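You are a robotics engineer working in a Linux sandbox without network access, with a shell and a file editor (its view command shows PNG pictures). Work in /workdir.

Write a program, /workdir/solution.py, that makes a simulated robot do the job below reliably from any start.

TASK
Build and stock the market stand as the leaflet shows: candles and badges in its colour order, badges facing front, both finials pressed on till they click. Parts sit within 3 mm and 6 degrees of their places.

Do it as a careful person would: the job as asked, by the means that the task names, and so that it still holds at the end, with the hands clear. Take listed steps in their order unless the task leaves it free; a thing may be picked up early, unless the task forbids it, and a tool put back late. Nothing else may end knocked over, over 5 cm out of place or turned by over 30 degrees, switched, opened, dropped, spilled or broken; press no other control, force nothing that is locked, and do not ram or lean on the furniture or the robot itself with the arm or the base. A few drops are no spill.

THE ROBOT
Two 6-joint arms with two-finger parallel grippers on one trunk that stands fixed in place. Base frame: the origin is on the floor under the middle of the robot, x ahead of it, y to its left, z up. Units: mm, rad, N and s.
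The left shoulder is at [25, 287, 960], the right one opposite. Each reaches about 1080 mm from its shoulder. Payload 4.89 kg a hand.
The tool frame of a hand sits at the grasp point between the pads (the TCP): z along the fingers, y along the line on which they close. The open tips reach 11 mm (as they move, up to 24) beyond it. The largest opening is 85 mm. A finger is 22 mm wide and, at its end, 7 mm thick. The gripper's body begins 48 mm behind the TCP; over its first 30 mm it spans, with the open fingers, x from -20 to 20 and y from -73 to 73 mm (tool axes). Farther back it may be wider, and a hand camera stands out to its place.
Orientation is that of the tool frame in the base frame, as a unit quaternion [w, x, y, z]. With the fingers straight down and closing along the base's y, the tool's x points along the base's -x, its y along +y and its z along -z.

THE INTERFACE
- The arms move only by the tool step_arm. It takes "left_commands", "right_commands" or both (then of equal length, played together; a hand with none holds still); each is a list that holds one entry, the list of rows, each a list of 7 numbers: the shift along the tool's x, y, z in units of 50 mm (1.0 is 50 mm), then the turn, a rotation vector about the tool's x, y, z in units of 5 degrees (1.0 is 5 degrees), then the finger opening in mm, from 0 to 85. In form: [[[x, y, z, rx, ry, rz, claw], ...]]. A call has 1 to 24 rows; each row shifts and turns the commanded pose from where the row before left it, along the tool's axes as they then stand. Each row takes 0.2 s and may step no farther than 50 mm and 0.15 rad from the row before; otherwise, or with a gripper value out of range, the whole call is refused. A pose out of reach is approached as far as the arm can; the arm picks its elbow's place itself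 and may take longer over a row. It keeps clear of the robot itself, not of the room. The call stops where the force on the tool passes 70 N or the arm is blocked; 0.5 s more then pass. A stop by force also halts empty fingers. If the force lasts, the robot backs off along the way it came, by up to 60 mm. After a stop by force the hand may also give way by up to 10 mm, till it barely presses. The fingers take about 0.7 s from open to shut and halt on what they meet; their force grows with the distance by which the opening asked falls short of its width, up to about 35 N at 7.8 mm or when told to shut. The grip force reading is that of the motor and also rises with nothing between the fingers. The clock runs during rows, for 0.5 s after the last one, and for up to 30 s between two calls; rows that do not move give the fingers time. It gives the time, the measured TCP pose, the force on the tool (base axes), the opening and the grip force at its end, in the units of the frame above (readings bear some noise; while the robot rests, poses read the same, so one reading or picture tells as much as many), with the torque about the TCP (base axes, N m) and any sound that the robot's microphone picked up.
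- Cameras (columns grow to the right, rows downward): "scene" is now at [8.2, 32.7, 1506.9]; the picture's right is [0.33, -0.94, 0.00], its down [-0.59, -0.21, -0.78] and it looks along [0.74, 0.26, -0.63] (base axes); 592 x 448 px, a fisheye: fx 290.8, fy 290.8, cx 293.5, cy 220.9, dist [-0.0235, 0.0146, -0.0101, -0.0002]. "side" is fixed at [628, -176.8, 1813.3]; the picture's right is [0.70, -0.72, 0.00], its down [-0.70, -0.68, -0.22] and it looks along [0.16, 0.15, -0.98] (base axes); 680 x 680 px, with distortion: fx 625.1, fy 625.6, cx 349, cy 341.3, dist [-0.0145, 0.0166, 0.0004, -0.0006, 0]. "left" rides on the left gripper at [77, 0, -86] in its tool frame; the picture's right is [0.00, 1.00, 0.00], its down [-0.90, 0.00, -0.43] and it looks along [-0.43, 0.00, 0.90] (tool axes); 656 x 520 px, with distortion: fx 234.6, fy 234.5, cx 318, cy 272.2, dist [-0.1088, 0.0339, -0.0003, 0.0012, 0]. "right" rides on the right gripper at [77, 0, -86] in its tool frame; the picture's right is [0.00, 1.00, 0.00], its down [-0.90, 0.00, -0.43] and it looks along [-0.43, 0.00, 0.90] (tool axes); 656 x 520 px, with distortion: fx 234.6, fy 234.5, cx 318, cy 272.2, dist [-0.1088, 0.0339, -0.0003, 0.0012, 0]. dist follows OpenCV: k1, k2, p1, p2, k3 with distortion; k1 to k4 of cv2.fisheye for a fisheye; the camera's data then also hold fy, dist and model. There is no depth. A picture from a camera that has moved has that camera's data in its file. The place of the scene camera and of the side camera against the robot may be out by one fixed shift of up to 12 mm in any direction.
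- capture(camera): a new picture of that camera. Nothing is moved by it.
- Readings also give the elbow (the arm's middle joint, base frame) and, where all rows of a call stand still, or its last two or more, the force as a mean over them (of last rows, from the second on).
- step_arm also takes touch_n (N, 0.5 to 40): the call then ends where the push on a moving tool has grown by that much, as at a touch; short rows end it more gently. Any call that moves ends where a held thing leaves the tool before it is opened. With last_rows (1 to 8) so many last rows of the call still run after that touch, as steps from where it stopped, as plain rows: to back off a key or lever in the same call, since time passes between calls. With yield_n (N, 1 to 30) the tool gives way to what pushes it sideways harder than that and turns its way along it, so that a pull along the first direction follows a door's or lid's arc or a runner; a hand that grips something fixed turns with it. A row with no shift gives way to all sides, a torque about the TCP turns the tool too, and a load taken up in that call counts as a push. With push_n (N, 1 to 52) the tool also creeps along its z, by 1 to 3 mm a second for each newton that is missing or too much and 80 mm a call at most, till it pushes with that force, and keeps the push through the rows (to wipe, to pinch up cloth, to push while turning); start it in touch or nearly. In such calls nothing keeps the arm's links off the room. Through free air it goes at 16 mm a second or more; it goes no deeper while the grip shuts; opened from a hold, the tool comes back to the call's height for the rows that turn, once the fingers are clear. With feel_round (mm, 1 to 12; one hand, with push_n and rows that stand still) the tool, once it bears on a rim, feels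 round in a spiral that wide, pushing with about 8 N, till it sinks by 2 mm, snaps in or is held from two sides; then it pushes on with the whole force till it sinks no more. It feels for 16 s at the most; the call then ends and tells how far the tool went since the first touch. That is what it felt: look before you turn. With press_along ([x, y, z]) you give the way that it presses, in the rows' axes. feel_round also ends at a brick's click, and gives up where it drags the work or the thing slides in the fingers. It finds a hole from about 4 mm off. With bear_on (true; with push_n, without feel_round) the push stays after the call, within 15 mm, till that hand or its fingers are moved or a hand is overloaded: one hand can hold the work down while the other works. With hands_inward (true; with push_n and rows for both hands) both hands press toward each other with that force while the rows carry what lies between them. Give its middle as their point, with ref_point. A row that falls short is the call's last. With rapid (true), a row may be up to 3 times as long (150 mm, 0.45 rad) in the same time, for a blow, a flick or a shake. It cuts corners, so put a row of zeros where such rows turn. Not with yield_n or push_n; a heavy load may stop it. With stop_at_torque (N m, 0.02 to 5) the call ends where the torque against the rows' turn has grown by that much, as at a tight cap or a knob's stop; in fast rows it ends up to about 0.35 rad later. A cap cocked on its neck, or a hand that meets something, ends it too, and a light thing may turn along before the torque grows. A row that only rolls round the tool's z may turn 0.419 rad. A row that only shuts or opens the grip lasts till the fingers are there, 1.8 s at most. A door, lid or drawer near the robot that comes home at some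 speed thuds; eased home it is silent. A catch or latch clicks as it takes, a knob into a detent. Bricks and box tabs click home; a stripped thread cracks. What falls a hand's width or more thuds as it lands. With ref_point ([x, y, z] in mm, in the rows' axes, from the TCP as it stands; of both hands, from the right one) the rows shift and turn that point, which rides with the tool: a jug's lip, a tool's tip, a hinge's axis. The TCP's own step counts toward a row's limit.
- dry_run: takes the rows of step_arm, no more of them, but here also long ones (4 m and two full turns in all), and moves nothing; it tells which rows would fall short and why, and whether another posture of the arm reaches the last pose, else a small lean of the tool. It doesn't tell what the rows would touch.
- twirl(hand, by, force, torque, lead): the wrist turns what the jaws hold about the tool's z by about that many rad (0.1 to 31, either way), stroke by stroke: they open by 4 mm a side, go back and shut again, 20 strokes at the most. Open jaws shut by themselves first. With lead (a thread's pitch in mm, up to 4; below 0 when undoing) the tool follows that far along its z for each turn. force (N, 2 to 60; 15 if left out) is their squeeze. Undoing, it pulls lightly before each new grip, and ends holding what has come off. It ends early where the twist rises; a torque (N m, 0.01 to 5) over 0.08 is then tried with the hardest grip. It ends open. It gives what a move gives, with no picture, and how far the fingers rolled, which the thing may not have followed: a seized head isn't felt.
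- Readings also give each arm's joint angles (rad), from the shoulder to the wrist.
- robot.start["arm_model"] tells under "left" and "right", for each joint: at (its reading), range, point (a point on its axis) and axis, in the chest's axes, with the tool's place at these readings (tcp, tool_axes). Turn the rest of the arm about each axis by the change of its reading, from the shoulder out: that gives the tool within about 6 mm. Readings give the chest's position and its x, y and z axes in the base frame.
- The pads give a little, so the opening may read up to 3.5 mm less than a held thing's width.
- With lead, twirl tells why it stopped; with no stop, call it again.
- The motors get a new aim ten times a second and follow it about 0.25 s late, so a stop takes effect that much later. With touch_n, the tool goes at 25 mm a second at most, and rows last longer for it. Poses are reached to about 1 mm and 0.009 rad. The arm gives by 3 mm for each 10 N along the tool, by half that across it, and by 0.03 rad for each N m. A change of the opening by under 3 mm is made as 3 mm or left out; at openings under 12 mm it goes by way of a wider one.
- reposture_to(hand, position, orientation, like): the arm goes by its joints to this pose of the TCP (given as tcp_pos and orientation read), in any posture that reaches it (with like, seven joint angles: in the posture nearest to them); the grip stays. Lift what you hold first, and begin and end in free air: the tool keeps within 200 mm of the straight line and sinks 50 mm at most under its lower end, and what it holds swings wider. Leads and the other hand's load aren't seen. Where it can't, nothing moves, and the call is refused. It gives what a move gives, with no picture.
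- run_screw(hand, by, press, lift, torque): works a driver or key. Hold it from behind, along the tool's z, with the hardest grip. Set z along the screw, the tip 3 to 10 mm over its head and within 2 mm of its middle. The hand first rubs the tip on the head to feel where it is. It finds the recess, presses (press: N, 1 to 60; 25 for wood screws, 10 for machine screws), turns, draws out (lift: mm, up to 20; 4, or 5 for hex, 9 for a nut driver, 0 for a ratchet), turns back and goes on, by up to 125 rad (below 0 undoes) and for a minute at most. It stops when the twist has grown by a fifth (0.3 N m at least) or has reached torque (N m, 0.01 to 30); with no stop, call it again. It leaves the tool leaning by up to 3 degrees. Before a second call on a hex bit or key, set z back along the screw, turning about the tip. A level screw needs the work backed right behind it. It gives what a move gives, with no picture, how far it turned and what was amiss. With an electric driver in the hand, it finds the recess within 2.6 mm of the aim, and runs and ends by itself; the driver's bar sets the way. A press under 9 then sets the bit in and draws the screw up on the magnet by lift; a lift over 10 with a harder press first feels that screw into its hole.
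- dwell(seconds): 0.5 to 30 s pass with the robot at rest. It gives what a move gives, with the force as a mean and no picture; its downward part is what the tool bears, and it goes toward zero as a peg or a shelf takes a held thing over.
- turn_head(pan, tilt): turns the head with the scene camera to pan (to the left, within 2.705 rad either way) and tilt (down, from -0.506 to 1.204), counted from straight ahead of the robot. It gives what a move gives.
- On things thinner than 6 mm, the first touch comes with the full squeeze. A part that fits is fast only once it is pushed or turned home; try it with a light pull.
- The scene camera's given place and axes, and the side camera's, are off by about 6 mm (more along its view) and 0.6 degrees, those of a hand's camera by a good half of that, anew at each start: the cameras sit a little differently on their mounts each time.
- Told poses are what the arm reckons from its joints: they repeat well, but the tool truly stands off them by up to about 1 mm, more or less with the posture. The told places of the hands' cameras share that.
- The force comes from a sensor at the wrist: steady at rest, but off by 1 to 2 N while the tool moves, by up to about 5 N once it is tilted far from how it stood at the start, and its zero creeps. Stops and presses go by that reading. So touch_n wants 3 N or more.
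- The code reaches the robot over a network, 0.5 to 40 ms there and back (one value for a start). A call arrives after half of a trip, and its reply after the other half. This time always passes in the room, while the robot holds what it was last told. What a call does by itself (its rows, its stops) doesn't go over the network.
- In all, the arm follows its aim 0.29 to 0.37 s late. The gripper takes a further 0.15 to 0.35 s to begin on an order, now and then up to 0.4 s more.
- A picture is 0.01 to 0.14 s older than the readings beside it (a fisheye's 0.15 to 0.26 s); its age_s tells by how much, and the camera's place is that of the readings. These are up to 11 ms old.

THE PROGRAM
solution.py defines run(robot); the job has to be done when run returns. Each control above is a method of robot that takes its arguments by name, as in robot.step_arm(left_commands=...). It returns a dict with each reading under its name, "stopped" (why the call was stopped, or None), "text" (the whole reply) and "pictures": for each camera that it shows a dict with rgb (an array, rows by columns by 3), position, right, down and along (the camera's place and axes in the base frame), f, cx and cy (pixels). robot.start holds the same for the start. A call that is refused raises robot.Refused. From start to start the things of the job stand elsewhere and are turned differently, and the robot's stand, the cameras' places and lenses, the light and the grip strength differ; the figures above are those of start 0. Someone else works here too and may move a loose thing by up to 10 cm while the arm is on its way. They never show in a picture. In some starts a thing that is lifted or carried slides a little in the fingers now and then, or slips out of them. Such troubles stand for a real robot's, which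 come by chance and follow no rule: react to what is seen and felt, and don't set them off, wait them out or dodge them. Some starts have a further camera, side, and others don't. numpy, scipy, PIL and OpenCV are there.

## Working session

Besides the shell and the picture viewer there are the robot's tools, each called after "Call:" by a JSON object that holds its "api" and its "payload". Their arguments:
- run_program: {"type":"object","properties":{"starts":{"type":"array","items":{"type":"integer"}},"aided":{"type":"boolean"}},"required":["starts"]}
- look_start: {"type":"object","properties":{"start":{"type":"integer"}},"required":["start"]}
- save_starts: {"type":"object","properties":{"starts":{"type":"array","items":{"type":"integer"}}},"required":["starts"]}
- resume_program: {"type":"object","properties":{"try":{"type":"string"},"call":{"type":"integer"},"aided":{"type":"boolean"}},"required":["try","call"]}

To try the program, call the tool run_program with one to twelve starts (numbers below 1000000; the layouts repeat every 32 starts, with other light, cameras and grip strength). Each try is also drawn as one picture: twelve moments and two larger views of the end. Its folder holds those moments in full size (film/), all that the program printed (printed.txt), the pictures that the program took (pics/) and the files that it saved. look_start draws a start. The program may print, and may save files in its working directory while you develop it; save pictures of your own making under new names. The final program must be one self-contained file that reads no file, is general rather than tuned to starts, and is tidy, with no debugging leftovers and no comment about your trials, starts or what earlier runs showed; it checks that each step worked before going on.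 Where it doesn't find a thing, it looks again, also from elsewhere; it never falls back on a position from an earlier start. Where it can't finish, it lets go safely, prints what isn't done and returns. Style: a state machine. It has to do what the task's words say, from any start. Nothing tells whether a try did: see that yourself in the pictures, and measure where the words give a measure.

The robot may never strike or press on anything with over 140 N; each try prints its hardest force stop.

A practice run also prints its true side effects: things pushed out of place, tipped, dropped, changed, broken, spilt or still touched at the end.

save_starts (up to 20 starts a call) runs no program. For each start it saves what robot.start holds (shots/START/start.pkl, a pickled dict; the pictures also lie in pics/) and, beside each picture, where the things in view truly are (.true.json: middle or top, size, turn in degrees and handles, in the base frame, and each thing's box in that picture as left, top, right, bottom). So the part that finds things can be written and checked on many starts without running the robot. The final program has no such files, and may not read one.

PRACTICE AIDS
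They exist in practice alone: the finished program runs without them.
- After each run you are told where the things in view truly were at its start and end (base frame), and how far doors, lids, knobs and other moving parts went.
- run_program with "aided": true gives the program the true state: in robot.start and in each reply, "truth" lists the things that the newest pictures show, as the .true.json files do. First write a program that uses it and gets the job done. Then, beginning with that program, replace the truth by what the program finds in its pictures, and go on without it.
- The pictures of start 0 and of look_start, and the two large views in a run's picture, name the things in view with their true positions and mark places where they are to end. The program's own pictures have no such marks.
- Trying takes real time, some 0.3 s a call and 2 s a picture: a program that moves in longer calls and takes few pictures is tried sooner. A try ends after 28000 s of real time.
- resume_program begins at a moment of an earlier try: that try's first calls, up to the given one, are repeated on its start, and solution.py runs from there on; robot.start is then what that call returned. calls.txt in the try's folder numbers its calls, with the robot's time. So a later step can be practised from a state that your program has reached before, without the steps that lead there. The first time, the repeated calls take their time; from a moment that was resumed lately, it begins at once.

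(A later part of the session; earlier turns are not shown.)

View /workdir/v/a.png

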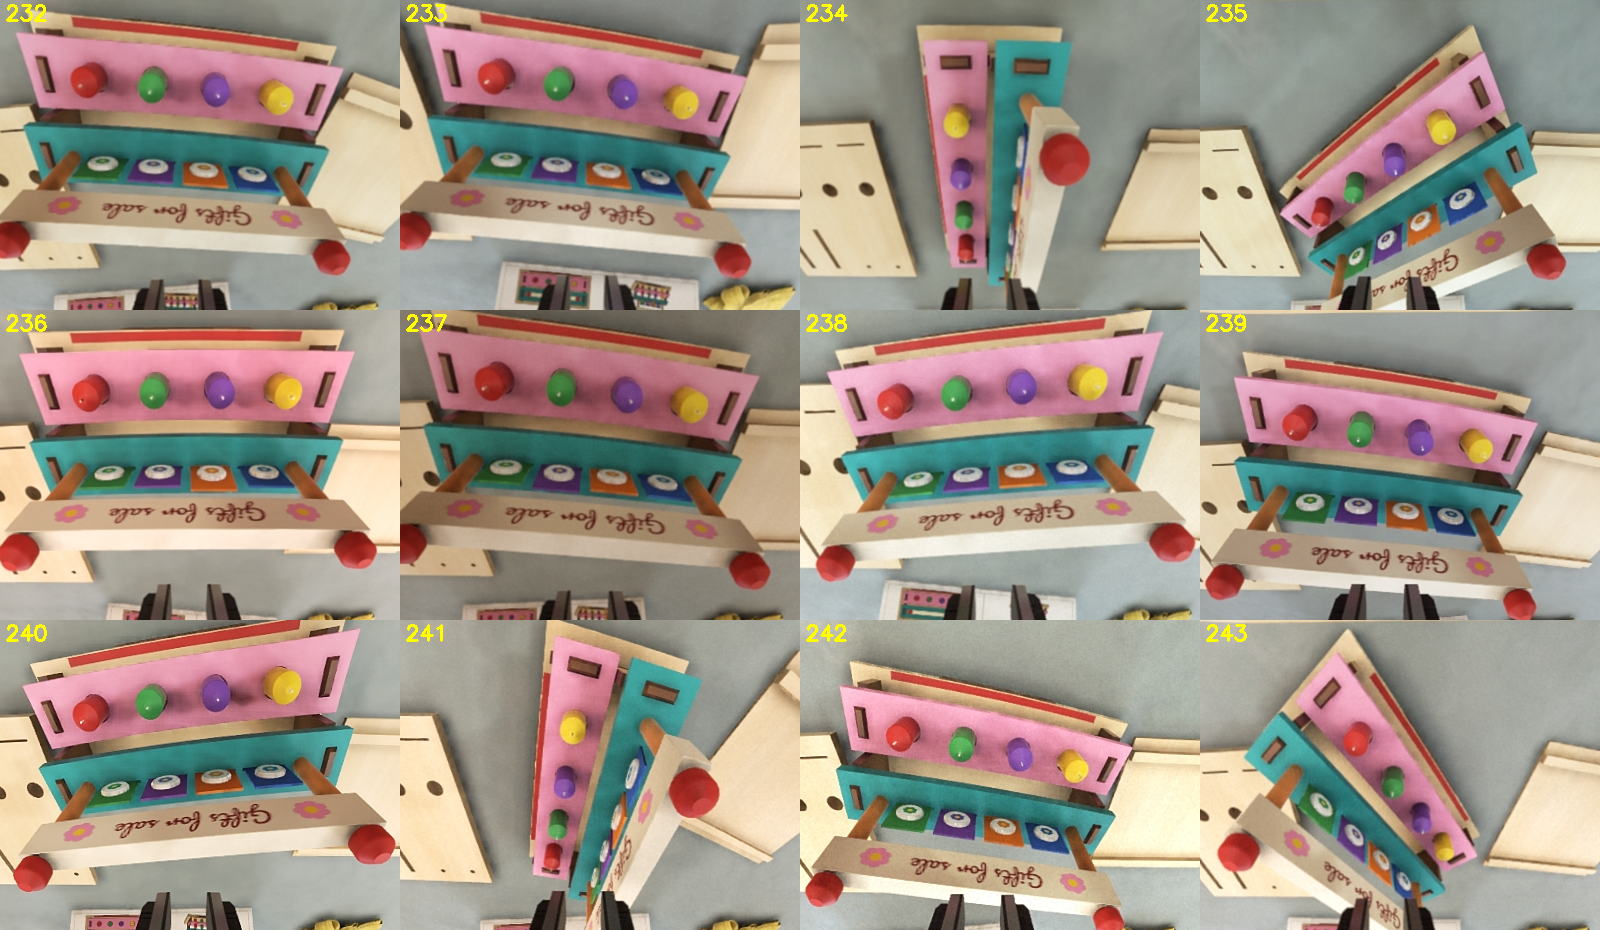

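```bash
cd /workdir; cat src/a_geom.py src/b_shapes.py
```

```text
"""Build and stock the market stand as its leaflet shows.

The hand cameras find the base, the tray, the parts and the leaflet by fitting their shapes to edges in the pictures,
and read the colour order from the leaflet. The state machine, Job, then runs through these states:

    getting ready   survey, survey_rack, read_leaflet, make_room (slide)
    for each part   choose, approach, descend, grasp, lift (show), bring, gauge, insert, settle, release,
                    verify (press_down, inspect)
    after a mishap  recover, search, replan, set_down, nudge
    ending          square_up, inspect and finish, or give_up
"""

import copy
import itertools

import cv2
import numpy as np
from scipy.ndimage import distance_transform_edt, gaussian_filter1d
from scipy.spatial import cKDTree
from scipy.spatial.transform import Rotation
from scipy.stats import qmc

# ---------------------------------------------------------------------------
# Geometry helpers (mm; poses are 4 x 4 matrices)
# ---------------------------------------------------------------------------

EX, EY, EZ = np.eye(3)


def unit(v):
    v = np.asarray(v, float)
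    return v / np.maximum(np.linalg.norm(v, axis=-1, keepdims=True), 1e-9)


def pose(position=(0, 0, 0), axes=None):
    T = np.eye(4)
    T[:3, 3] = position
    if axes is not None:
        T[:3, :3] = axes
    return T


def shift(x=0.0, y=0.0, z=0.0):
    return pose((x, y, z))


def spin(vector):
    """Rotation matrix of a rotation vector in rad."""
    return cv2.Rodrigues(np.asarray(vector, float))[0]


def turn(axis, degrees):
    return pose(axes=spin(np.asarray(axis, float) * np.radians(degrees)))


def rotvec(R):
    return Rotation.from_matrix(R[:3, :3]).as_rotvec()


def inverse(T):
    return pose(-T[:3, :3].T @ T[:3, 3], T[:3, :3].T)


def carry(T, points):
    return np.asarray(points, float) @ T[:3, :3].T + T[:3, 3]


def nudged(T, twist):
    """T shifted and turned by a small twist given in its own axes."""
    return T @ pose(twist[:3], spin(twist[3:]))


def twist_between(A, B):
    D = inverse(A) @ B
    return np.r_[D[:3, 3], rotvec(D)]


def distance(A, B):
    return float(np.linalg.norm(A[:3, 3] - B[:3, 3]))


def angle(A, B):
    return float(np.degrees(np.linalg.norm(rotvec(A[:3, :3].T @ B[:3, :3]))))


def yaw_of(T):
    return float(np.degrees(np.arctan2(T[1, 0], T[0, 0])))


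def lean_of(T):
    return float(np.degrees(np.arccos(np.clip(T[2, 2], -1, 1))))


def at_height(T, z):
    return pose((T[0, 3], T[1, 3], z), T[:3, :3])


# ---------------------------------------------------------------------------
# Shapes
# ---------------------------------------------------------------------------

OUTLINE, BEND, RIM, PAINT = range(4)      # kinds of edge; a bend is too blunt to show except in outline
CORNERS = np.array(list(itertools.product((-1, 1), repeat=3)))


class Shape:
    """Edges for the camera to match, boxes that hide or block, and marks of colour."""

    def __init__(self, is_plain=lambda points: slice(None)):
        self.rows = []          # point, tangent, two faces' normals, ways and widths, kind
        self.boxes = []         # middle and half size of boxes that enclose it
        self.cores = []         # the same of boxes that it encloses
        self.rounds = []        # radius and height at both ends of turned sections
        self.marks = []         # point, colour, and weight (below 0: not of that colour)
        self.body = None        # points spread through where it shows its own colour
        self.is_plain = is_plain

    def box(self, low, high, core=1.0):
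        low, high = np.array(low, float), np.array(high, float)
        self.boxes.append(np.r_[(low + high) / 2, np.abs(high - low) / 2])
        self.cores.append(self.boxes[-1] * (1, 1, 1, core, core, 1))
        return self

    def sample(self, point, tangent, face_a, face_b, kind):
        self.rows.append(np.r_[point, tangent, face_a[0], face_a[1], face_a[2],
                               face_b[0], face_b[1], face_b[2], kind])

    def edge(self, a, b, face_a, face_b, kind=OUTLINE, step=4.0):
        """A straight edge; a face is its normal, its way from the edge and its width."""
        a, b = np.array(a, float), np.array(b, float)
        length = np.linalg.norm(b - a)
        margin = min(1.5, length * 0.3) / length
        for s in np.linspace(margin, 1 - margin, max(2, int(length / step))):
            self.sample(a + s * (b - a), unit(b - a), face_a, face_b, kind)
        return self

    def prism(self, outline, low, high, axes=np.eye(3), kind=OUTLINE, step=4.0):
        """An anticlockwise outline drawn out along the third of the axes; a hole runs clockwise."""
        u, v, w = np.asarray(axes, float)
        corners = [x * u + y * v for x, y in outline]
        for before, a, b in zip(np.roll(corners, 1, 0), corners, np.roll(corners, -1, 0)):
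            along, earlier = unit(b - a), unit(a - before)
            out, length = np.cross(along, w), np.linalg.norm(b - a)
            for level, up in ((high, w), (low, -w)):
                self.edge(a + level * w, b + level * w, (up, -out, 10), (out, -up, high - low), kind, step)
            if kind == OUTLINE and np.cross(earlier, along) @ w > 0:
                self.edge(a + low * w, a + high * w, (out, along, length),
                          (np.cross(earlier, w), -earlier, np.linalg.norm(a - before)), kind, min(step, 2.0))
        return self

    def block(self, length, width, height, step=4.0, feet=0.0):
        x, y = length / 2, width / 2
        self.prism([(-x, -y), (x, -y), (x, y), (-x, y)], feet, height, step=step)
        return self.box((-x, -y, 0), (x, y, height))

    def slot(self, x, y, length, width, low, high):
        a, b = length / 2, width / 2
        return self.prism([(x - a, y - b), (x - a, y + b), (x + a, y + b), (x + a, y - b)],
                          low, high, kind=RIM, step=3.0)

    def bore(self, x, y, radius, low, high):
        for out in compass(int(8 + 1.5 * radius)):
            for level, up in ((high, EZ), (low, -EZ)):
                self.sample(radius * out + (x, y, level), np.cross(EZ, out),
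                            (up, out, 5), (-out, -up, high - low), RIM)
        return self

    def turned(self, radius, low, high, ends=(-1, 1)):
        self.rounds.append(((radius, low), (radius, high)))
        for out in compass(int(10 + 2 * radius)):
            for end in ends:
                self.sample(radius * out + (0, 0, high if end > 0 else low), np.cross(EZ, out),
                            (end * EZ, -out, 2 * radius), (out, -end * EZ, high - low), OUTLINE)
        return self.box((-radius, -radius, low), (radius, radius, high), core=0.68)

    def lathe(self, profile):
        """A turned surface, from the radii and heights of its profile; its first and last stretch only lead to it."""
        self.rounds += zip(profile[1:-2], profile[2:-1])
        for out in compass(30):
            points, along = [radius * out + z * EZ for radius, z in profile], np.cross(EZ, out)
            for corner, *ends in zip(points[1:], points, points[2:]):
                faces = [(sign * np.cross(along, unit(end - corner)), unit(end - corner), np.linalg.norm(end - corner))
                         for sign, end in zip((-1, 1), ends)]
                self.sample(corner, along, *faces, BEND)
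        return self

    def mark(self, xs, ys, z, colour, weight, T=np.eye(4)):
        """A grid of marks that share the weight."""
        points = [(x, y, z) for x in xs for y in ys]
        self.marks += [(carry(T, p), colour, weight / len(points)) for p in points]
        return self

    def mark_top(self, length, width, z, colour, ring=0.5):
        """Marks just inside a top face, and just outside it, where its colour ends."""
        x, y = length / 2, width / 2
        xs, ys = np.linspace(5 - x, x - 5, 11), np.linspace(4 - y, y - 4, 2 + int(width / 45))
        self.mark(xs, ys, z, colour, 1.0)
        return self.mark(xs, (-y - 8, y + 8), z, colour, -ring).mark((-x - 8, x + 8), ys, z, colour, -ring / 2)

    def done(self):
        self.rows, self.boxes, self.cores = np.array(self.rows), np.array(self.boxes), np.array(self.cores)
        self.corners = (self.boxes[:, None, :3] + CORNERS * self.boxes[:, None, 3:]).reshape(-1, 3)
        self.middle = (self.corners.min(0) + self.corners.max(0)) / 2
        volumes, spots = self.cores[:, 3:].prod(1) + 1e-9, qmc.Halton(4, scramble=False).random(200)
        cores = self.cores[np.searchsorted(np.cumsum(volumes) / volumes.sum(), spots[:, 0])]
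        body = cores[:, :3] + (1.8 * spots[:, 1:] - 0.9) * cores[:, 3:]
        self.body = body[self.is_plain(body)][:96]
        return self

    def edges_from(self, eye):
        """The edge samples, with the flanks of turned sections as seen from eye."""
        flanks = Shape()
        reach, towards = np.hypot(*eye[:2]), np.arctan2(eye[1], eye[0])
        front = np.array([np.cos(towards), np.sin(towards), 0])
        for (r0, z0), (r1, z1) in self.rounds:
            grazing = (r0 + (r1 - r0) * (eye[2] - z0) / (z1 - z0)) / max(reach, 1e-6)
            for sign in (-1, 1) if abs(grazing) < 0.85 else ():
                out = spin(sign * np.arccos(grazing) * EZ) @ front
                sight = unit(eye - r0 * out - z0 * EZ)
                flanks.edge(r0 * out + z0 * EZ, r1 * out + z1 * EZ,
                            (sight, -out, r0 + r1), (-sight, -out, r0 + r1), step=2.5)
        return np.vstack([self.rows, *flanks.rows])


def compass(count):
    return [np.array([np.cos(a), np.sin(a), 0]) for a in np.linspace(0, 2 * np.pi, count, endpoint=False)]


def finger_reach(opening):
    """How far the finger tips stand beyond the TCP."""
    return float(np.sqrt(57.5 ** 2 - (opening / 2 - 5.7) ** 2) - 33.0)


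def finger_boxes(opening):
    """Middle and half size, in the tool's axes, of boxes that enclose the fingers."""
    inner, tip = opening / 2, finger_reach(opening)
    shape = Shape()
    for side in (-1, 1):
        shape.box((-11, side * inner, tip - 38), (11, side * (inner + 7.5), tip))
        shape.box((-13.5, side * (inner + 5), tip - 42), (13.5, side * (inner + 14), tip - 5))
        shape.box((-20, side * inner * 0.6, -52), (20, side * (inner + 28), tip - 37))
        shape.box((-14, side * inner, -52), (14, side * min(inner + 44, 73), tip - 52))
    return np.array(shape.boxes)


PALM = np.array(Shape().box((-20, -73, -80), (20, 73, -48)).boxes)
HAND_BODY = np.array(Shape().box((-20, -73, -80), (20, 73, -48)).box((-42, -48, -290), (42, 48, -78))
                     .box((20, -32, -130), (102, 32, -70)).boxes)


# ---------------------------------------------------------------------------
# The kit. A part's origin is the middle of its foot; the fingers close along its y.
# ---------------------------------------------------------------------------

TABLE_Z = 740.0
TABLE = (shift(z=TABLE_Z), np.array([[1000, 0, -50, 480, 900, 50]], float))
RACK_Z = 756.0
TRAY_TOP = 16.0
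ROW = np.array([-1.5, -0.5, 0.5, 1.5])
SHEET = turn(EX, 60.0)          # the leaflet's face from the middle of its foot: x right, y up the page


def base_shape():
    shape = Shape().block(300, 140, 20, feet=3).mark_top(300, 140, 20, "wood")
    for x in (-1, 1):
        shape.slot(125 * x, 0, 9.9, 101, 8, 20)
        shape.edge((110 * x, -62, 20.3), (110 * x, -69, 20.3), (EZ, -x * EX, 7), (EZ, x * EX, 10), PAINT, 2)
    shape.edge((-110, -62, 20.3), (110, -62, 20.3), (EZ, -EY, 7), (EZ, EY, 10), PAINT)
    shape.mark((-125, 125), np.linspace(-40, 40, 5), 20, "dark", 0.5)
    return shape.mark(np.linspace(-100, 100, 9), (-65,), 20, "red", 0.4)


def side_shape():
    outline = [(-50, 0), (50, 0), (50, 12), (60, 12), (60, 84), (43, 84), (43, 100), (17, 100), (17, 84),
               (0, 84), (0, 48), (-17, 48), (-17, 64), (-43, 64), (-43, 48), (-60, 48), (-60, 12), (-50, 12)]
    shape = Shape().prism(outline, -4.5, 4.5, (EX, EZ, -EY), step=3)
    for x0, x1, z0, z1 in ((-50, 50, 0, 12), (-60, 60, 12, 48), (0, 60, 48, 84),
                           (-43, -17, 48, 64), (17, 43, 84, 100)):
        shape.box((x0, -4.5, z0), (x1, 4.5, z1))
    return shape


def shelf_shape(colour):
    shape = Shape().block(280, 54, 12).mark_top(280, 54, 12, colour)
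    for x in (-1, 1):
        shape.slot(125 * x, 0, 10, 27, 0, 12)
        if colour == "teal":
            shape.bore(100 * x, 0, 3.85, 0, 12)
    for i in ROW:
        if colour == "teal":
            shape.slot(44 * i, 0, 37, 2.8, 3, 12)
        else:
            shape.bore(54 * i, 0, 11.7, 0, 12)
    return shape


def sign_shape():
    shape = Shape().block(224, 16, 36).bore(-100, 0, 4.35, 0, 36).bore(100, 0, 4.35, 0, 36)
    return shape.mark_top(224, 16, 36, "white", ring=0.7).mark((-100, 100), (0,), 36, "dark", 0.2)


def badge_shape():
    """A coloured card with a white button on its front."""
    shape = Shape(lambda points: np.hypot(points[:, 0], points[:, 2] - 28.5) > 15.5)
    return shape.block(36, 2, 56, step=3).box((-9, -5, 19.5), (9, -1, 37.5))


def candle_shape():
    shape = Shape().turned(11, 0, 78.5, (-1,)).lathe([(11, 0), (11, 78.5), (2, 85), (0, 85)])
    return shape.box((-6, -6, 78.5), (6, 6, 85), core=0.2)


def finial_shape():
    shape = Shape().lathe([(0, 0), (7.5, 0), (10, 3), (10, 13), (4, 19.5), (0, 19.5)]).bore(0, 0, 2.9, 0, 10)
    shape.box((-10, -10, 3), (10, 10, 13), core=0.68).box((-7, -7, 0), (7, 7, 19.5), core=0.3)
    return shape.mark((-4, 4), (-4, 4), 12, "red", 1.0).mark((-16, 16), (-16, 16), 8, "red", -1.0)


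def tray_shape():
    shape = Shape().block(240, 290, TRAY_TOP, step=6).mark_top(240, 290, TRAY_TOP, "wood")
    for i in ROW:
        shape.slot(58 * i, -120, 37, 2.8, 4, TRAY_TOP).bore(58 * i, -55, 11.7, 4, TRAY_TOP)
    for side_x, post_x in ((35, -90), (90, -30)):
        shape.slot(side_x, 70, 9.9, 101, 4, TRAY_TOP).bore(post_x, 115, 4.2, 5, TRAY_TOP)
    return shape.mark((35, 90), (30, 70, 110), 50, "brown", 0.4)


def leaflet_shape():
    shape = Shape().prism([(-215, 0), (215, 0), (215, 300), (-215, 300)], -2, 0, SHEET[:3, :3].T, step=8)
    for up, rise in [(up, 10) for up in range(0, 120, 10)] + [(up, 30) for up in range(120, 300, 30)]:
        low, high = carry(SHEET, (-215, up, 0)), carry(SHEET, (215, up + rise, 0))
        shape.box(low, (215, 200, high[2]), core=0.0)
    across = np.linspace(45, 150, 6)
    shape.mark(across, (24, 38), 0, "reddish", 1.0, SHEET).mark(across, (52, 70), 0, "greenish", 0.7, SHEET)
    shape.mark((-195, -175, -35, -15, 10, 195), (20, 60), 0, "white", 0.5, SHEET)
    return shape.mark((-125, -105, -85), (32, 52), 0, "white", -0.3, SHEET)


SHAPES = {name: shape.done() for name, shape in {
    "base": base_shape(),
    "tray": tray_shape(),
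    "leaflet": leaflet_shape(),
    "side": side_shape(),
    "candle shelf": shelf_shape("pink"),
    "badge shelf": shelf_shape("teal"),
    "sign": sign_shape(),
    "badge": badge_shape(),
    "candle": candle_shape(),
    "post": Shape().turned(3.5, 0, 11, (-1,)).turned(7, 11, 81).turned(4, 81, 118, (1,)).turned(2.6, 118, 127, (1,)),
    "finial": finial_shape(),
}.items()}


# How far a pose may be off: mm along and degrees about the thing's own axes.
SETTLED = (2.5, 2.5, 0, 0, 0, 1.2)
ON_TABLE = (8, 8, 0, 0, 0, 4)
LEANING = (8, 8, 0.3, 0.3, 0.05, 4)
ON_RACK = (8, 8, 6, 1, 6, 3)
UPRIGHT = (3, 3, 0.2, 0.05, 0.05, 0.05)
LOOSE = (2, 2, 1.5, 1, 1.5, 1)
ANYHOW = (3, 3, 3, 4, 4, 4)
IN_SEAT = (0.4, 0.4, 0.3, 0.4, 0.3, 0.2)
WOBBLY = (0.4, 0.4, 0.4, 2.5, 0.7, 0.8)


class Thing:
    """Something in the room.

    Its pose counts from its parent, from the tool that holds it, or from the base frame. What sits
    in a seat or in the fingers has a home there, from which it strays only by its play.
    """

    def __init__(self, kind, colour, T, play=SETTLED):
        self.kind, self.colour, self.shape = kind, colour, SHAPES[kind]
        self.lay(T, play)

    def __str__(self):
        return f"{self.colour} {self.kind}"

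    def world(self, view=None):
        if self.holder:
            return (view.tool if view and view.hand is self.holder else self.holder.tool) @ self.pose
        return self.parent.world() @ self.pose if self.parent else self.pose

    def as_seated(self):
        """Its pose without the play that it has in its seat, if it sits in one."""
        return self.world() if self.home is None else self.parent.world() @ self.home

    def solid(self, view=None):
        return self.world(view), self.shape.boxes

    def middle(self):
        return carry(self.world(), self.shape.middle)

    def lineage(self):
        return [self] + (self.parent.lineage() if self.parent else [])

    def lay(self, T, play=ANYHOW):
        """Let it lie by itself at the pose T."""
        self.pose, self.play, self.pivot = T, play, self.shape.middle
        self.parent = self.holder = self.home = None

    def seat(self, T, parent):
        """Let it sit at the pose T, and go with the parent from now on."""
        self.lay(inverse(parent.world()) @ T, WOBBLY if self.kind == "badge" else IN_SEAT)
        self.parent, self.home, self.pivot = parent, self.pose, np.zeros(3)
```

```bash
cd /workdir; cat src/f_plan.py
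```

```text
# ---------------------------------------------------------------------------
# Planning: clearance, grips and routes
# ---------------------------------------------------------------------------

FAR = 30.0                      # wider gaps count as this wide
TILTS = (-20, -10, 0, 8, 16, 24, 32, 40, 48)
PAD_WIDTH = 22.0
FIRST_LIFT = 18.0               # frees a part from its place in the tray or on the rack
SAG = 30.0                      # how far a part may slide down in the fingers unseen
SHELF_FRONT = np.array([0, -54, 61.0])      # the lower shelf's front edge, with its play and the arm's give taken up
STANDOFF = shift(y=-22, z=45)               # from there to where the fingers wait, in the base's axes


def box_set(solids):
    """Middles, axes and half sizes, in the base frame, of all the boxes of some solids."""
    return (np.vstack([carry(T, boxes[:, :3]) for T, boxes in solids]),
            np.vstack([np.broadcast_to(T[:3, :3].T, (len(boxes), 3, 3)) for T, boxes in solids]),
            np.vstack([boxes[:, 3:] for _, boxes in solids]))


def obstacles_of(things, but=None, table=True):
    return box_set([TABLE] * table + [thing.solid() for thing in things if thing is not but])


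def gaps(solids, obstacles):
    """For each box of the obstacles, the gap to the nearest box of the solids; below 0 where they overlap."""
    (middle_a, axes_a, half_a), (middle_b, axes_b, half_b) = box_set(solids), obstacles
    apart = middle_b[None] - middle_a[:, None]
    outside = np.maximum(np.abs(np.einsum("jkl,ijl->ijk", axes_b, apart)) - half_b, 0)
    i, j = np.nonzero(np.linalg.norm(outside, axis=2) - np.linalg.norm(half_a, axis=1)[:, None] < FAR)
    crossed = np.cross(axes_a[i][:, :, None], axes_b[j][:, None]).reshape(-1, 9, 3)
    ways = unit(np.concatenate([axes_a[i], axes_b[j], crossed + 1e-6 * EZ], 1))
    room = (np.abs(ways @ apart[i, j, :, None]) - np.abs(ways @ axes_a[i].transpose(0, 2, 1)) @ half_a[i, :, None]
            - np.abs(ways @ axes_b[j].transpose(0, 2, 1)) @ half_b[j, :, None])
    result = np.full(len(middle_b), FAR)
    np.minimum.at(result, j, room.max((1, 2), initial=-np.inf))
    return result


class Grip:
    """The tool's pose in a part's axes, the width between the pads, and what speaks against it."""

    def __init__(self, T, width, cost, slack, grounded=False):
        self.pose, self.width, self.opening, self.cost = T, width, width + slack, cost
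        self.grounded = grounded        # the finger tips have to scrape what the part lies on

    def squared(self, held):
        """A part's pose in the tool once the pads have squared and centred it."""
        swing = pose(axes=spin(np.cross(held[:3, :3] @ self.pose[:3, 1], EY)))
        square = pose(PAD_MIDDLE) @ swing @ pose(-PAD_MIDDLE) @ held
        return shift(y=-(square @ self.pose)[1, 3]) @ square


class Handling:
    """How a kind of part is held and seated.

    A hold is a pose in the part's axes, at the lowest height of the finger tips, with the height
    over it where the pads should bear, and a cost. The part looks the same after each of its
    turns. It may land on ledges at some heights over its seat; the first is the rim, on which
    it rests squarely when shifted by beside. The hand is clear of it once it has risen by clear.
    """

    def __init__(self, kind, holds, width, turns, ledges, beside, clear, slacks=(9,), tilts=TILTS):
        self.kind, self.ledges, self.beside, self.clear = kind, ledges, beside, clear
        self.turns = np.array([turn(EZ, 360.0 * i / turns) for i in range(turns)])
        self.grips, body = [], box_set([(np.eye(4), SHAPES[kind].boxes)])
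        for (hold, bearing, cost), tilt, flip in itertools.product(holds, tilts, (0, 180) if turns == 1 else (0,)):
            T = hold @ turn(EZ, flip) @ self.over_hold(width, bearing, tilt)
            cost += ((tilt - 8) / (24 if tilt > 8 else 18)) ** 2
            if gaps([(T, HAND_BODY)], body).min() > 3:
                self.grips += [Grip(T, width, cost + 2 * (slacks[0] - slack), slack) for slack in slacks]

    @staticmethod
    def over_hold(width, bearing, tilt):
        """The tool's pose over a hold, with the pads' lowest corner level with it and their middle over it."""
        t, tip = np.radians(max(abs(tilt), 0.01)), finger_reach(width)
        behind = bearing * np.tan(t)
        ahead = min(bearing / np.tan(t), PAD_WIDTH / np.cos(t) - behind)
        along = (behind - ahead) / 2 - tip * np.sin(t) + PAD_WIDTH / 2 * np.cos(t)
        return tool_pose((np.sign(tilt) * along, 0, tip * np.cos(t) + PAD_WIDTH / 2 * np.sin(t)), 0, tilt)

    def grips_at(self, T):
        """The grips on a part at the pose T: the usual ones where it stands upright, else pinches from above."""
        if lean_of(T) < 6:
            return self.grips
        grips, up, body = [], T[2, :3], box_set([(np.eye(4), SHAPES[self.kind].boxes)])
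        for point, axis, width, bearings, cost in PINCHES[self.kind]:
            if abs(up @ axis) > 0.7:
                continue
            over = unit(up - (up @ axis) * axis)
            hold = pose(point, np.c_[np.cross(axis, over), axis, over])
            for bearing, tilt, flip in itertools.product(bearings, range(-72, 49, 8), (0, 180)):
                tool = hold @ shift(z=-bearing) @ turn(EZ, flip) @ self.over_hold(width, bearing, tilt)
                grounded = bearing < 1          # then only the pads' corners get a hold, so the tool has to tilt
                awkward = cost + 5 / (bearing + 1) + (tilt / 60) ** 2 + (grounded and abs(tilt) < 12)
                fits = gaps([(tool, np.vstack([finger_boxes(width + 2), HAND_BODY]))], body).min() > 0.3
                if fits and (tilt or not grounded):
                    grips.append(Grip(tool, width, awkward, 10.0, grounded))
        return grips

    def strains(self, hand, T, grip):
        """The tool's poses for a grip on each turn of a part at T, and their strain there and on the way up."""
        tools = T @ self.turns @ grip
        return tools, np.maximum(hand.strain(tools), hand.strain(shift(z=self.clear) @ tools))


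def holds_along(floor, bearing):
    return [(shift(x, 0, floor), bearing, (x / 45) ** 2) for x in (0, -25, 25, -50, 50, -75, 75)]


HANDLING = {handling.kind: handling for handling in (
    Handling("base", [(shift(x, 0, 14.5) @ turn(EZ, 90), 2.5, 0) for x in (-140, 140)], 20, 1, (), None, 25,
             slacks=(3,), tilts=(0,)),
    Handling("side", [(shift(10, 0, 42), 15, 0), (shift(30, 0, 56), 15, 0.8), (shift(-24, 0, 22), 15, 1.2)],
             9, 1, (12,), (0, 5.5), 66),
    Handling("candle shelf", holds_along(1.5, 6), 54, 2, (16,), (5, 0), 35),
    Handling("badge shelf", holds_along(1.5, 6), 54, 2, (16,), (5, 0), 35),
    Handling("badge", [(shift(0, -2, 21), 9, 0)], 6, 1, (9,), (0, 3.5), 45, slacks=(9, 5.5)),
    Handling("candle", [(shift(z=55), 12, 0)], 22, 24, (48,), (0, 4.5), 60),
    Handling("post", [(shift(z=60), 13, 0), (shift(z=68), 9, 0.5)], 14, 24, (11,), (0, 4.5), 72),
    Handling("sign", holds_along(14, 11), 16, 2, (46, 37), (0, 4.5), 58),
    Handling("finial", [(shift(z=2.5), 5.5, 0)], 20, 24, (9,), None, 30),
)}


# Where a fallen part can be pinched: point, closing line, width, heights of the point over the finger tips, cost.
PINCHES = {
    "side": [((10, 0, 57), EY, 9, (15,), 0), ((30, 0, 71), EY, 9, (15, 8), 0), ((-30, 0, 42), EY, 9, (15,), 0.5),
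             ((30, 0, 70), EX, 60, (3, 8), 0), ((30, 0, 93), EX, 26, (3, 6), 1), ((-30, 0, 57), EX, 26, (3, 6), 2)],
    "candle shelf": [((x, 0, 6), EY, 54, (4.5, 2.5), abs(x) / 45) for x in (0, -40, 40)],
    "badge shelf": [((x, 0, 6), EY, 54, (4.5, 2.5), abs(x) / 45) for x in (0, -40, 40)],
    "badge": [((0, -2, 30), EY, 6, (8,), 0), ((0, 0, 28), EZ, 56, (3.5, 0.1), 4)]
             + [((0, 0, z), EX, 36, (3.5, 0.1), 2 + abs(z - 30) / 8) for z in (30, 20, 40)],
    "candle": [((0, 0, z), EY, 22, (9, 5), 0) for z in (68, 62)],
    "post": [((0, 0, z), EY, 14, (5.5, 3.5), 0) for z in (72, 55)] + [((0, 0, 100), EY, 8, (10, 4), 2)],
    "sign": [((x, 0, 22), EY, 16, (10, 5), abs(x) / 45) for x in (0, -40, 40)]
            + [((x, 0, 18), EZ, 36, (6.5,), abs(x) / 45) for x in (0, -40, 40)],
    "finial": [((0, 0, 8), EY, 20, (7, 4), 0), ((0, 0, 9.75), EZ, 19.5, (6, 3), 1)],
}


def crowding(hand, tool, opening, obstacles):
    """A cost for what stands near the hand at a pose; endless where it would touch."""
    gap = gaps(hand.solids(tool, opening), obstacles)
    return ((np.maximum(8 - gap, 0) / 5) ** 2).sum() if gap.min() > 0.5 else np.inf


def roomiest(hand, tools, costs, opening, obstacles):
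    """The cost and the index of the best of some tool poses, with their crowding counted in."""
    best = (np.inf, 0)
    for i in np.argsort(costs):
        if costs[i] >= best[0]:
            break
        best = min(best, (costs[i] + crowding(hand, tools[i], opening, obstacles), i))
    return best


def free_slant(hand, tool, opening, load, clear, obstacles):
    """The slant of a free way for the hand down to a pose, and up from there with the load; None if there is none."""
    for slant in (0, 20, -20, 40, -40):
        over = way_out(tool, slant) * clear
        moves = [pose(share * over + z * EZ) for share in (0, 0.5) for z in (0, FIRST_LIFT)][1:]
        moves += [pose(over + z * EZ) for z in range(0, 181, 20)]
        if (gaps([solid for move in moves for solid in hand.solids(move @ tool, opening)], obstacles).min() > 0.5
                and gaps([(move @ load[0], load[1]) for move in moves], obstacles).min() > -1):
            return slant
    return None


class Plan:
    """Which hand takes a part with which grip and slant, and with which of its turns it is taken and seated."""

    def __init__(self, cost, part, hand, grip, slant=0, pick_turn=np.eye(4), seat_turn=np.eye(4)):
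        self.cost, self.part, self.hand, self.grip, self.slant = cost, part, hand, grip, slant
        self.pick_turn, self.seat_turn, self.clear = pick_turn, seat_turn, HANDLING[part.kind].clear


def plan_move(part, start, seat, hands, things):
    """The best plan that brings a part from the pose start to the pose seat, or None."""
    handling, options, best = HANDLING[part.kind], [], None
    grips = handling.grips_at(start)
    poses = np.array([grip.pose for grip in grips]).reshape(-1, 1, 4, 4)
    for hand in hands:
        ends = [handling.strains(hand, T, poses) for T in (start, seat)]
        least = np.array([grip.cost for grip in grips]) + sum(strains.min(1) for _, strains in ends)
        options += [(least[i], hand, grips[i], [(tools[i], strains[i]) for tools, strains in ends])
                    for i in np.nonzero(np.isfinite(least))[0]]
    obstacles = obstacles_of(things, but=part)
    for least, hand, grip, ends in sorted(options, key=lambda option: option[0]):
        if least >= (best.cost if best else np.inf):
            break
        cost_a, a = roomiest(hand, *ends[0], grip.opening, obstacles)
        cost_b, b = roomiest(hand, *ends[1], grip.opening, obstacles) if cost_a < np.inf else (np.inf, 0)
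        if grip.cost + cost_a + cost_b >= (best.cost if best else np.inf):
            continue
        load = start, part.shape.boxes
        slant = 0 if part.parent else free_slant(hand, ends[0][0][a], grip.opening, load, handling.clear, obstacles)
        if slant is not None:
            best = Plan(grip.cost + cost_a + cost_b, part, hand, grip, slant, handling.turns[a], handling.turns[b])
    return best


def resting_poses(part, stances, near, things, room_at):
    """Poses for laying a part on the free table in one of the stances, the nearest places first."""
    spots = level_grid((660, 900), (-460, 461), 40.0, TABLE_Z).reshape(-1, 3)
    obstacles, taken = obstacles_of(things, but=part, table=False), []
    for spot in spots[np.argsort(np.linalg.norm(spots - near, axis=1))]:
        if room_at(spot) < 40 or any(np.linalg.norm(spot - other) < 100 for other in taken):
            continue
        for stance in stances:
            corners = carry(stance, part.shape.corners)
            T = pose(spot - (*carry(stance, part.shape.middle)[:2], corners[:, 2].min())) @ stance
            if room_at(carry(T, part.shape.corners)).min() > 15 and gaps([(T, part.shape.boxes)], obstacles).min() > 25:
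                taken.append(spot)
                yield T


def plan_turn_over(part, seats, hands, things, room_at):
    """A plan and a goal for laying a fallen part down afresh, so that it can be taken to one of the seats."""
    flat, rolled = (turn(EX, -90), turn(EX, 90)), (turn(EY, 90),)
    lying = {"side": flat, "badge": flat, "post": rolled, "candle": rolled, "finial": rolled}.get(part.kind, ())
    lying += () if part.kind in ("side", "badge", "post") else (np.eye(4),)
    stances = [turn(EZ, yaw) @ stance for yaw in range(0, 360, 30) for stance in lying]
    options = []
    for goal in itertools.islice(resting_poses(part, stances, (720, 0, TABLE_Z), things, room_at), 120):
        plan = plan_move(part, part.world(), shift(z=3) @ goal, hands, things)     # the finger tips may land first
        onward = [plan_move(part, goal, seat, hands, things) for seat in seats] if plan else []
        if any(onward):
            options.append((plan.cost + 2 * min(each.cost for each in onward if each), plan, goal))
        if len(options) == 8:
            break
    return min(options, key=lambda option: option[0], default=(0, None, None))[1:]


def fingers_at(point, yaw, tilt):
    """The tool's pose with the middle of the shut fingers' tips at a point."""
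    return tool_pose(point, yaw, tilt) @ shift(z=-finger_reach(0))


def plan_press(part, hands, things):
    """The hand and the pose with which the shut fingers rest on top of a part."""
    boxes, obstacles = part.shape.boxes, obstacles_of(things, but=part)
    top = carry(part.world(), max(boxes[:, :3] + boxes[:, 3:] * EZ, key=lambda point: point[2]))
    yaws, tilts = np.array(list(itertools.product(range(-180, 180, 15), range(0, 40, 5)))).T
    tools = np.array([fingers_at(top, yaw, tilt) for yaw, tilt in zip(yaws, tilts)])
    options = {hand: roomiest(hand, tools, hand.strain(shift(z=12) @ tools) + (tilts / 6) ** 2, 0, obstacles)
               for hand in hands}
    hand = min(options, key=options.get)
    if options[hand][0] == np.inf:
        raise Trouble("no hand reaches the top of the part")
    return hand, tools[options[hand][1]]


def plan_push(base, hands, things):
    """The hand and the pose, in the base's axes, with which the shut fingers hold the lower shelf back; or None."""
    tips, pushes, costs = [(x, y, finger_reach(0)) for x in (-11, 11) for y in (-7, 7)], [], []
    for yaw, tilt in itertools.product(range(-45, 46, 15), (0, 10, 20)):
        T = tool_pose((0, 0, 0), 90 + yaw, tilt)
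        pushes.append(pose(SHELF_FRONT - max(carry(T, tips), key=lambda corner: corner[1])) @ T)
        costs.append((yaw / 30) ** 2 + ((tilt - 10) / 20) ** 2)
    tools, waits = base.pose @ pushes, base.pose @ STANDOFF @ pushes
    obstacles = obstacles_of([thing for thing in things if thing.kind != "candle shelf"])
    options = {hand: roomiest(hand, tools, costs + np.maximum(hand.strain(tools), hand.strain(waits)), 0, obstacles)
               for hand in hands}
    hand = min(options, key=options.get)
    return (hand, pushes[options[hand][1]]) if options[hand][0] < np.inf else None


def ways_clear(part, hands, obstacles, area):
    """For each level way along which a part is free to go, its best shift and some shorter ones: cost and shift."""
    (T, boxes), (middles, axes, halves), handling = part.solid(), obstacles, HANDLING[part.kind]
    rising = middles[:, 2] + (np.abs(axes[..., 2]) * halves).sum(1) > floor_of(part) + 4
    grips = handling.grips_at(T)[::3]
    tools = T @ np.array([grip.pose for grip in grips]).reshape(-1, 4, 4)
    for way in compass(16):
        rooms, options = [], []
        for drag in np.arange(0, 73, 6.0)[:, None] * way:
            rooms.append(gaps([(pose(drag) @ T, boxes)], obstacles)[rising])
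            on_table = all(low + 50 < at < high - 50 for at, (low, high) in zip(part.middle() + drag, area))
            if (rooms[-1] < np.minimum(rooms[0], 0) - 2).any() or (len(rooms) > 1 and not on_table):
                break
            if len(rooms) > 2:
                stretch = min(hand.posture(tool_pose(part.middle() + drag))[0] for hand in hands)
                cost = ((FAR - rooms[-1]) ** 2).sum() / 200 + max(stretch - MAX_STRETCH, 0) / 8
                options.append((cost + np.linalg.norm(drag) / 40, drag))
        best = min(range(len(options)), key=lambda i: options[i][0], default=0)
        for cost, drag in options[best::-5]:
            picks = [grip.cost + strain + crowding(hand, tool, grip.opening, obstacles) for hand in hands
                     for grip, tool, strain in zip(grips, pose(drag) @ tools, hand.strain(pose(drag) @ tools))
                     if strain < np.inf]
            yield cost + min(picks + [30]), drag


def strokes(part, drag, hand):
    """Ways for the shut fingers to shift a part along drag: cost, first and last pose, and whether they roll it.

    They push its middle or an end, and may come more upright as they go, like a rake; or they roll it by its top.
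    """
    body, middle, size = box_set([part.solid()]), part.middle(), np.ptp(part.shape.corners, axis=0)
    heading, to_end = np.degrees(np.arctan2(drag[1], drag[0])), 0.35 * size.max() * part.world()[:2, size.argmax()]
    heights, sweep = [floor_of(part) + 2.8] + [middle[2] + 1] * bool(part.shape.rounds), pose(drag + 5 * unit(drag))
    for end, height, yaw, tilt in itertools.product((0, -1, 1), heights, range(0, 360, 45), range(-48, 49, 12)):
        first, raised = [shift(z=PAD_WIDTH / 2 * np.sin(np.radians(abs(lean))))
                         @ fingers_at((*middle[:2] + end * to_end, height), heading + yaw, lean)
                         for lean in (tilt, tilt / 2)]
        if hand.strain(first) == np.inf:
            continue
        while gaps([(pose(2 * unit(drag)) @ first, finger_boxes(0))], body).min() < 0.5:
            first, raised = pose(-2 * unit(drag)) @ first, pose(-2 * unit(drag)) @ raised
        cost = (tilt / 30) ** 2 + yaw % 90 / 15 + (height > middle[2]) + 4 * abs(end)
        yield cost, first, sweep @ first, False
        yield cost + 1, first, sweep @ raised, False
    for yaw in (0, 180) if part.shape.rounds else ():
        first = pose(-7 * unit(drag)) @ fingers_at((*middle[:2], top_of([part])), heading + yaw, 0)
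        yield 9, first, pose(36 * unit(drag)) @ first, True


def plan_nudge(part, hands, things, area, whim):
    """The hand and the stroke that get a part to a better place, or None.

    The larger the whim, the more the choice of the way is left to chance.
    """
    obstacles, chance = obstacles_of(things, but=part), np.random.default_rng(whim)
    ways = [(cost + 3 * whim * chance.random(), drag) for cost, drag in ways_clear(part, hands, obstacles, area)]
    for _, drag in sorted(ways, key=lambda option: option[0]):
        best, least = None, np.inf
        for hand in hands:
            for cost, first, last, rolls in strokes(part, drag, hand):
                cost += hand.strain(np.array([shift(z=25) @ first, first, last])).max()
                if cost < least and crowding(hand, first, 0, obstacles) < np.inf:
                    path = [shift(z=25) @ first, first] + hand.line(first, last, 25)
                    cost += max(crowding(hand, tool, 0, obstacles) for tool in path)
                    if cost < least:
                        best, least = (hand, first, last, rolls), cost
        if best:
            return best
    return None


def effort(bases, demands, hands, things):
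    """For each of some poses of the base, what it costs to bring the demanded parts to their places on it."""
    total = np.zeros(len(bases))
    for part, place in demands:
        handling, least = HANDLING[part.kind], np.full(len(bases), 8.0)
        obstacles = obstacles_of(things, but=part)
        for hand, grip in itertools.product(hands, handling.grips):
            pick = roomiest(hand, *handling.strains(hand, part.world(), grip.pose), grip.opening, obstacles)[0]
            if np.isfinite(pick):
                seat = handling.strains(hand, (bases @ place)[:, None], grip.pose)[1].min(1)
                least = np.minimum(least, grip.cost + pick + seat)
        total += least + least ** 2 / 3
    return total


def slide_path(A, B):
    """Poses of a thing that slides on the table from A to B."""
    change = (yaw_of(B) - yaw_of(A) + 180) % 360 - 180
    steps = np.linspace(0, 1, 2 + int(distance(A, B) / 10 + abs(change) / 3))
    return np.array([pose(s * (B[:3, 3] - A[:3, 3])) @ A @ turn(EZ, s * change) for s in steps])


def wrench_on(path, end):
    """How hard the table's friction twists the grip at x = end along a slide, as a share of the most it can."""
    spread = 140.0              # of the friction round the middle of the base
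    x, y, _, _, _, yaw = np.array([twist_between(A, B) for A, B in zip(path, path[1:])]).T
    twist = np.abs(spread ** 2 * yaw - end * y) / np.sqrt(x ** 2 + y ** 2 + (spread * yaw) ** 2 + 1e-9)
    return twist.max() / np.hypot(spread, end)


def plan_slide(base, demands, hands, things, room_at):
    """A plan and a goal for drawing the base to where the work is easiest; None where it is best left."""
    here, handling = base.world(), HANDLING["base"]
    rim = np.c_[base.shape.rows[:, :3], np.ones(len(base.shape.rows))][::3]

    def room(poses):
        return room_at((poses @ rim.T).transpose(0, 2, 1)).min(1)

    moves = np.array(list(itertools.product(range(-240, 41, 20), range(-140, 141, 20), range(-120, 121, 10))), float)
    goals = np.array([shift(x, y) @ here @ turn(EZ, yaw) for x, y, yaw in moves])
    moves, goals = moves[room(goals) > 6], goals[room(goals) > 6]
    efforts = effort(np.r_[[here], goals], demands, hands, things)
    best, least = None, efforts[0]
    costs = (efforts[1:] + np.maximum(24 - room(goals), 0) / 12
             + 4.0 + np.hypot(*moves[:, :2].T) / 120 + np.abs(moves[:, 2]) / 50)
    obstacles = obstacles_of([thing for thing in things if base not in thing.lineage()])
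    for i in np.argsort(costs):
        if costs[i] >= least:
            break
        path = slide_path(here, goals[i])
        squeeze = (np.maximum(4 - room(path).min(), 0) / 8) ** 2
        wrench = {end: 5 * wrench_on(path, 140 * end) ** 4 for end in (-1, 1)}
        for hand, grip in itertools.product(hands, handling.grips):
            cost = grip.cost + costs[i] + squeeze + wrench[np.sign(grip.pose[0, 3])]
            cost += handling.strains(hand, path[:, None], grip.pose)[1].max()
            if cost < least:
                cost += max(crowding(hand, T @ grip.pose, grip.opening, obstacles) for T in path[::2])
                if cost < least:
                    best, least = (Plan(cost, base, hand, grip), goals[i]), cost
    return best


def is_clear(hand, T, obstacles):
    """Whether the hand and its load keep well clear of the obstacles with the tool at T."""
    load = [(shift(z=-sag) @ T @ hand.load.pose, hand.load.shape.boxes) for sag in (0, SAG - 17) if hand.load]
    return gaps(hand.solids(T, max(hand.opening, hand.claw)) + load, obstacles).min() > 16


def route(hand, goal, things):
    """Poses up, across and down to the goal, as low as keeps the hand and its load well clear.

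    A hand that leans far is raised towards upright while it turns, as the wrist could not follow otherwise.
    """
    obstacles = obstacles_of(things, but=hand.load)
    for z in np.arange(max(hand.tool[2, 3], goal[2, 3]), 1200, 15):
        stops = [hand.within_reach(at_height(T, z)) for T in (hand.tool, goal)]
        if any(lean_of(T @ DOWN) > 50 and hand.strain(T) == np.inf for T in hand.line(*stops)[1:-1]):
            stops[1:1] = [hand.within_reach(tool_pose(T[:3, 3], *tool_angles(T) * (1, 0.5, 0.5))) for T in stops]
        if all(is_clear(hand, T, obstacles) for A, B in zip(stops, stops[1:]) for T in [B, A] + hand.line(A, B, 15)):
            return stops + [goal]
    raise Trouble("there is no free way for the hand")


def is_at(part, T):
    turned = min(angle(T @ other, part.world()) for other in HANDLING[part.kind].turns)
    top = shift(z=part.shape.corners[:, 2].max())
    return distance(T, part.world()) < 3 and distance(T @ top, part.world() @ top) < 9 and turned < 9


def floor_of(part):
    return carry(part.world(), part.shape.corners)[:, 2].min()


def rest(part, things):
    """Take a loose part to rest on the table, or on a thing under it, where it very nearly does so."""
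    part.pose = levelled(part, part.pose)
    middle, floor = part.middle(), floor_of(part)
    under = [thing for thing in things if thing is not part
             and hidden(middle, np.array([(*middle[:2], floor - 3)]), [thing.solid()], 0, 0)[0]]
    lift = min((z - floor for z in [TABLE_Z] + [top_of([thing]) for thing in under]), key=abs)
    if abs(lift) < 3 and np.abs(part.pose[2, :3]).max() > 0.9999:
        part.pose = shift(z=lift) @ part.pose


def top_of(things):
    return max(carry(thing.world(), thing.shape.corners)[:, 2].max() for thing in things)


def likeliest_spot(misses):
    """Where to try a part next, as an offset from where its seat seems to be, after it missed at these.

    The camera is less sure along its line of sight, which is x, than across it.
    """
    spots = level_grid((-4, 4.1), (-4, 4.1), 0.25, 0.0)[..., :2]
    far = (spots ** 2 * (0.65, 1.3)).sum(-1)
    belief = np.exp(-far / 1.3) + 0.08 * np.exp(-far / 6.0)
    for miss in misses:
        belief *= 1 - 0.9 * np.exp(-(((spots - miss) ** 2).sum(-1) / 0.5) ** 2)
    return spots.reshape(-1, 2)[cv2.GaussianBlur(belief, (0, 0), 2.0).argmax()]
```

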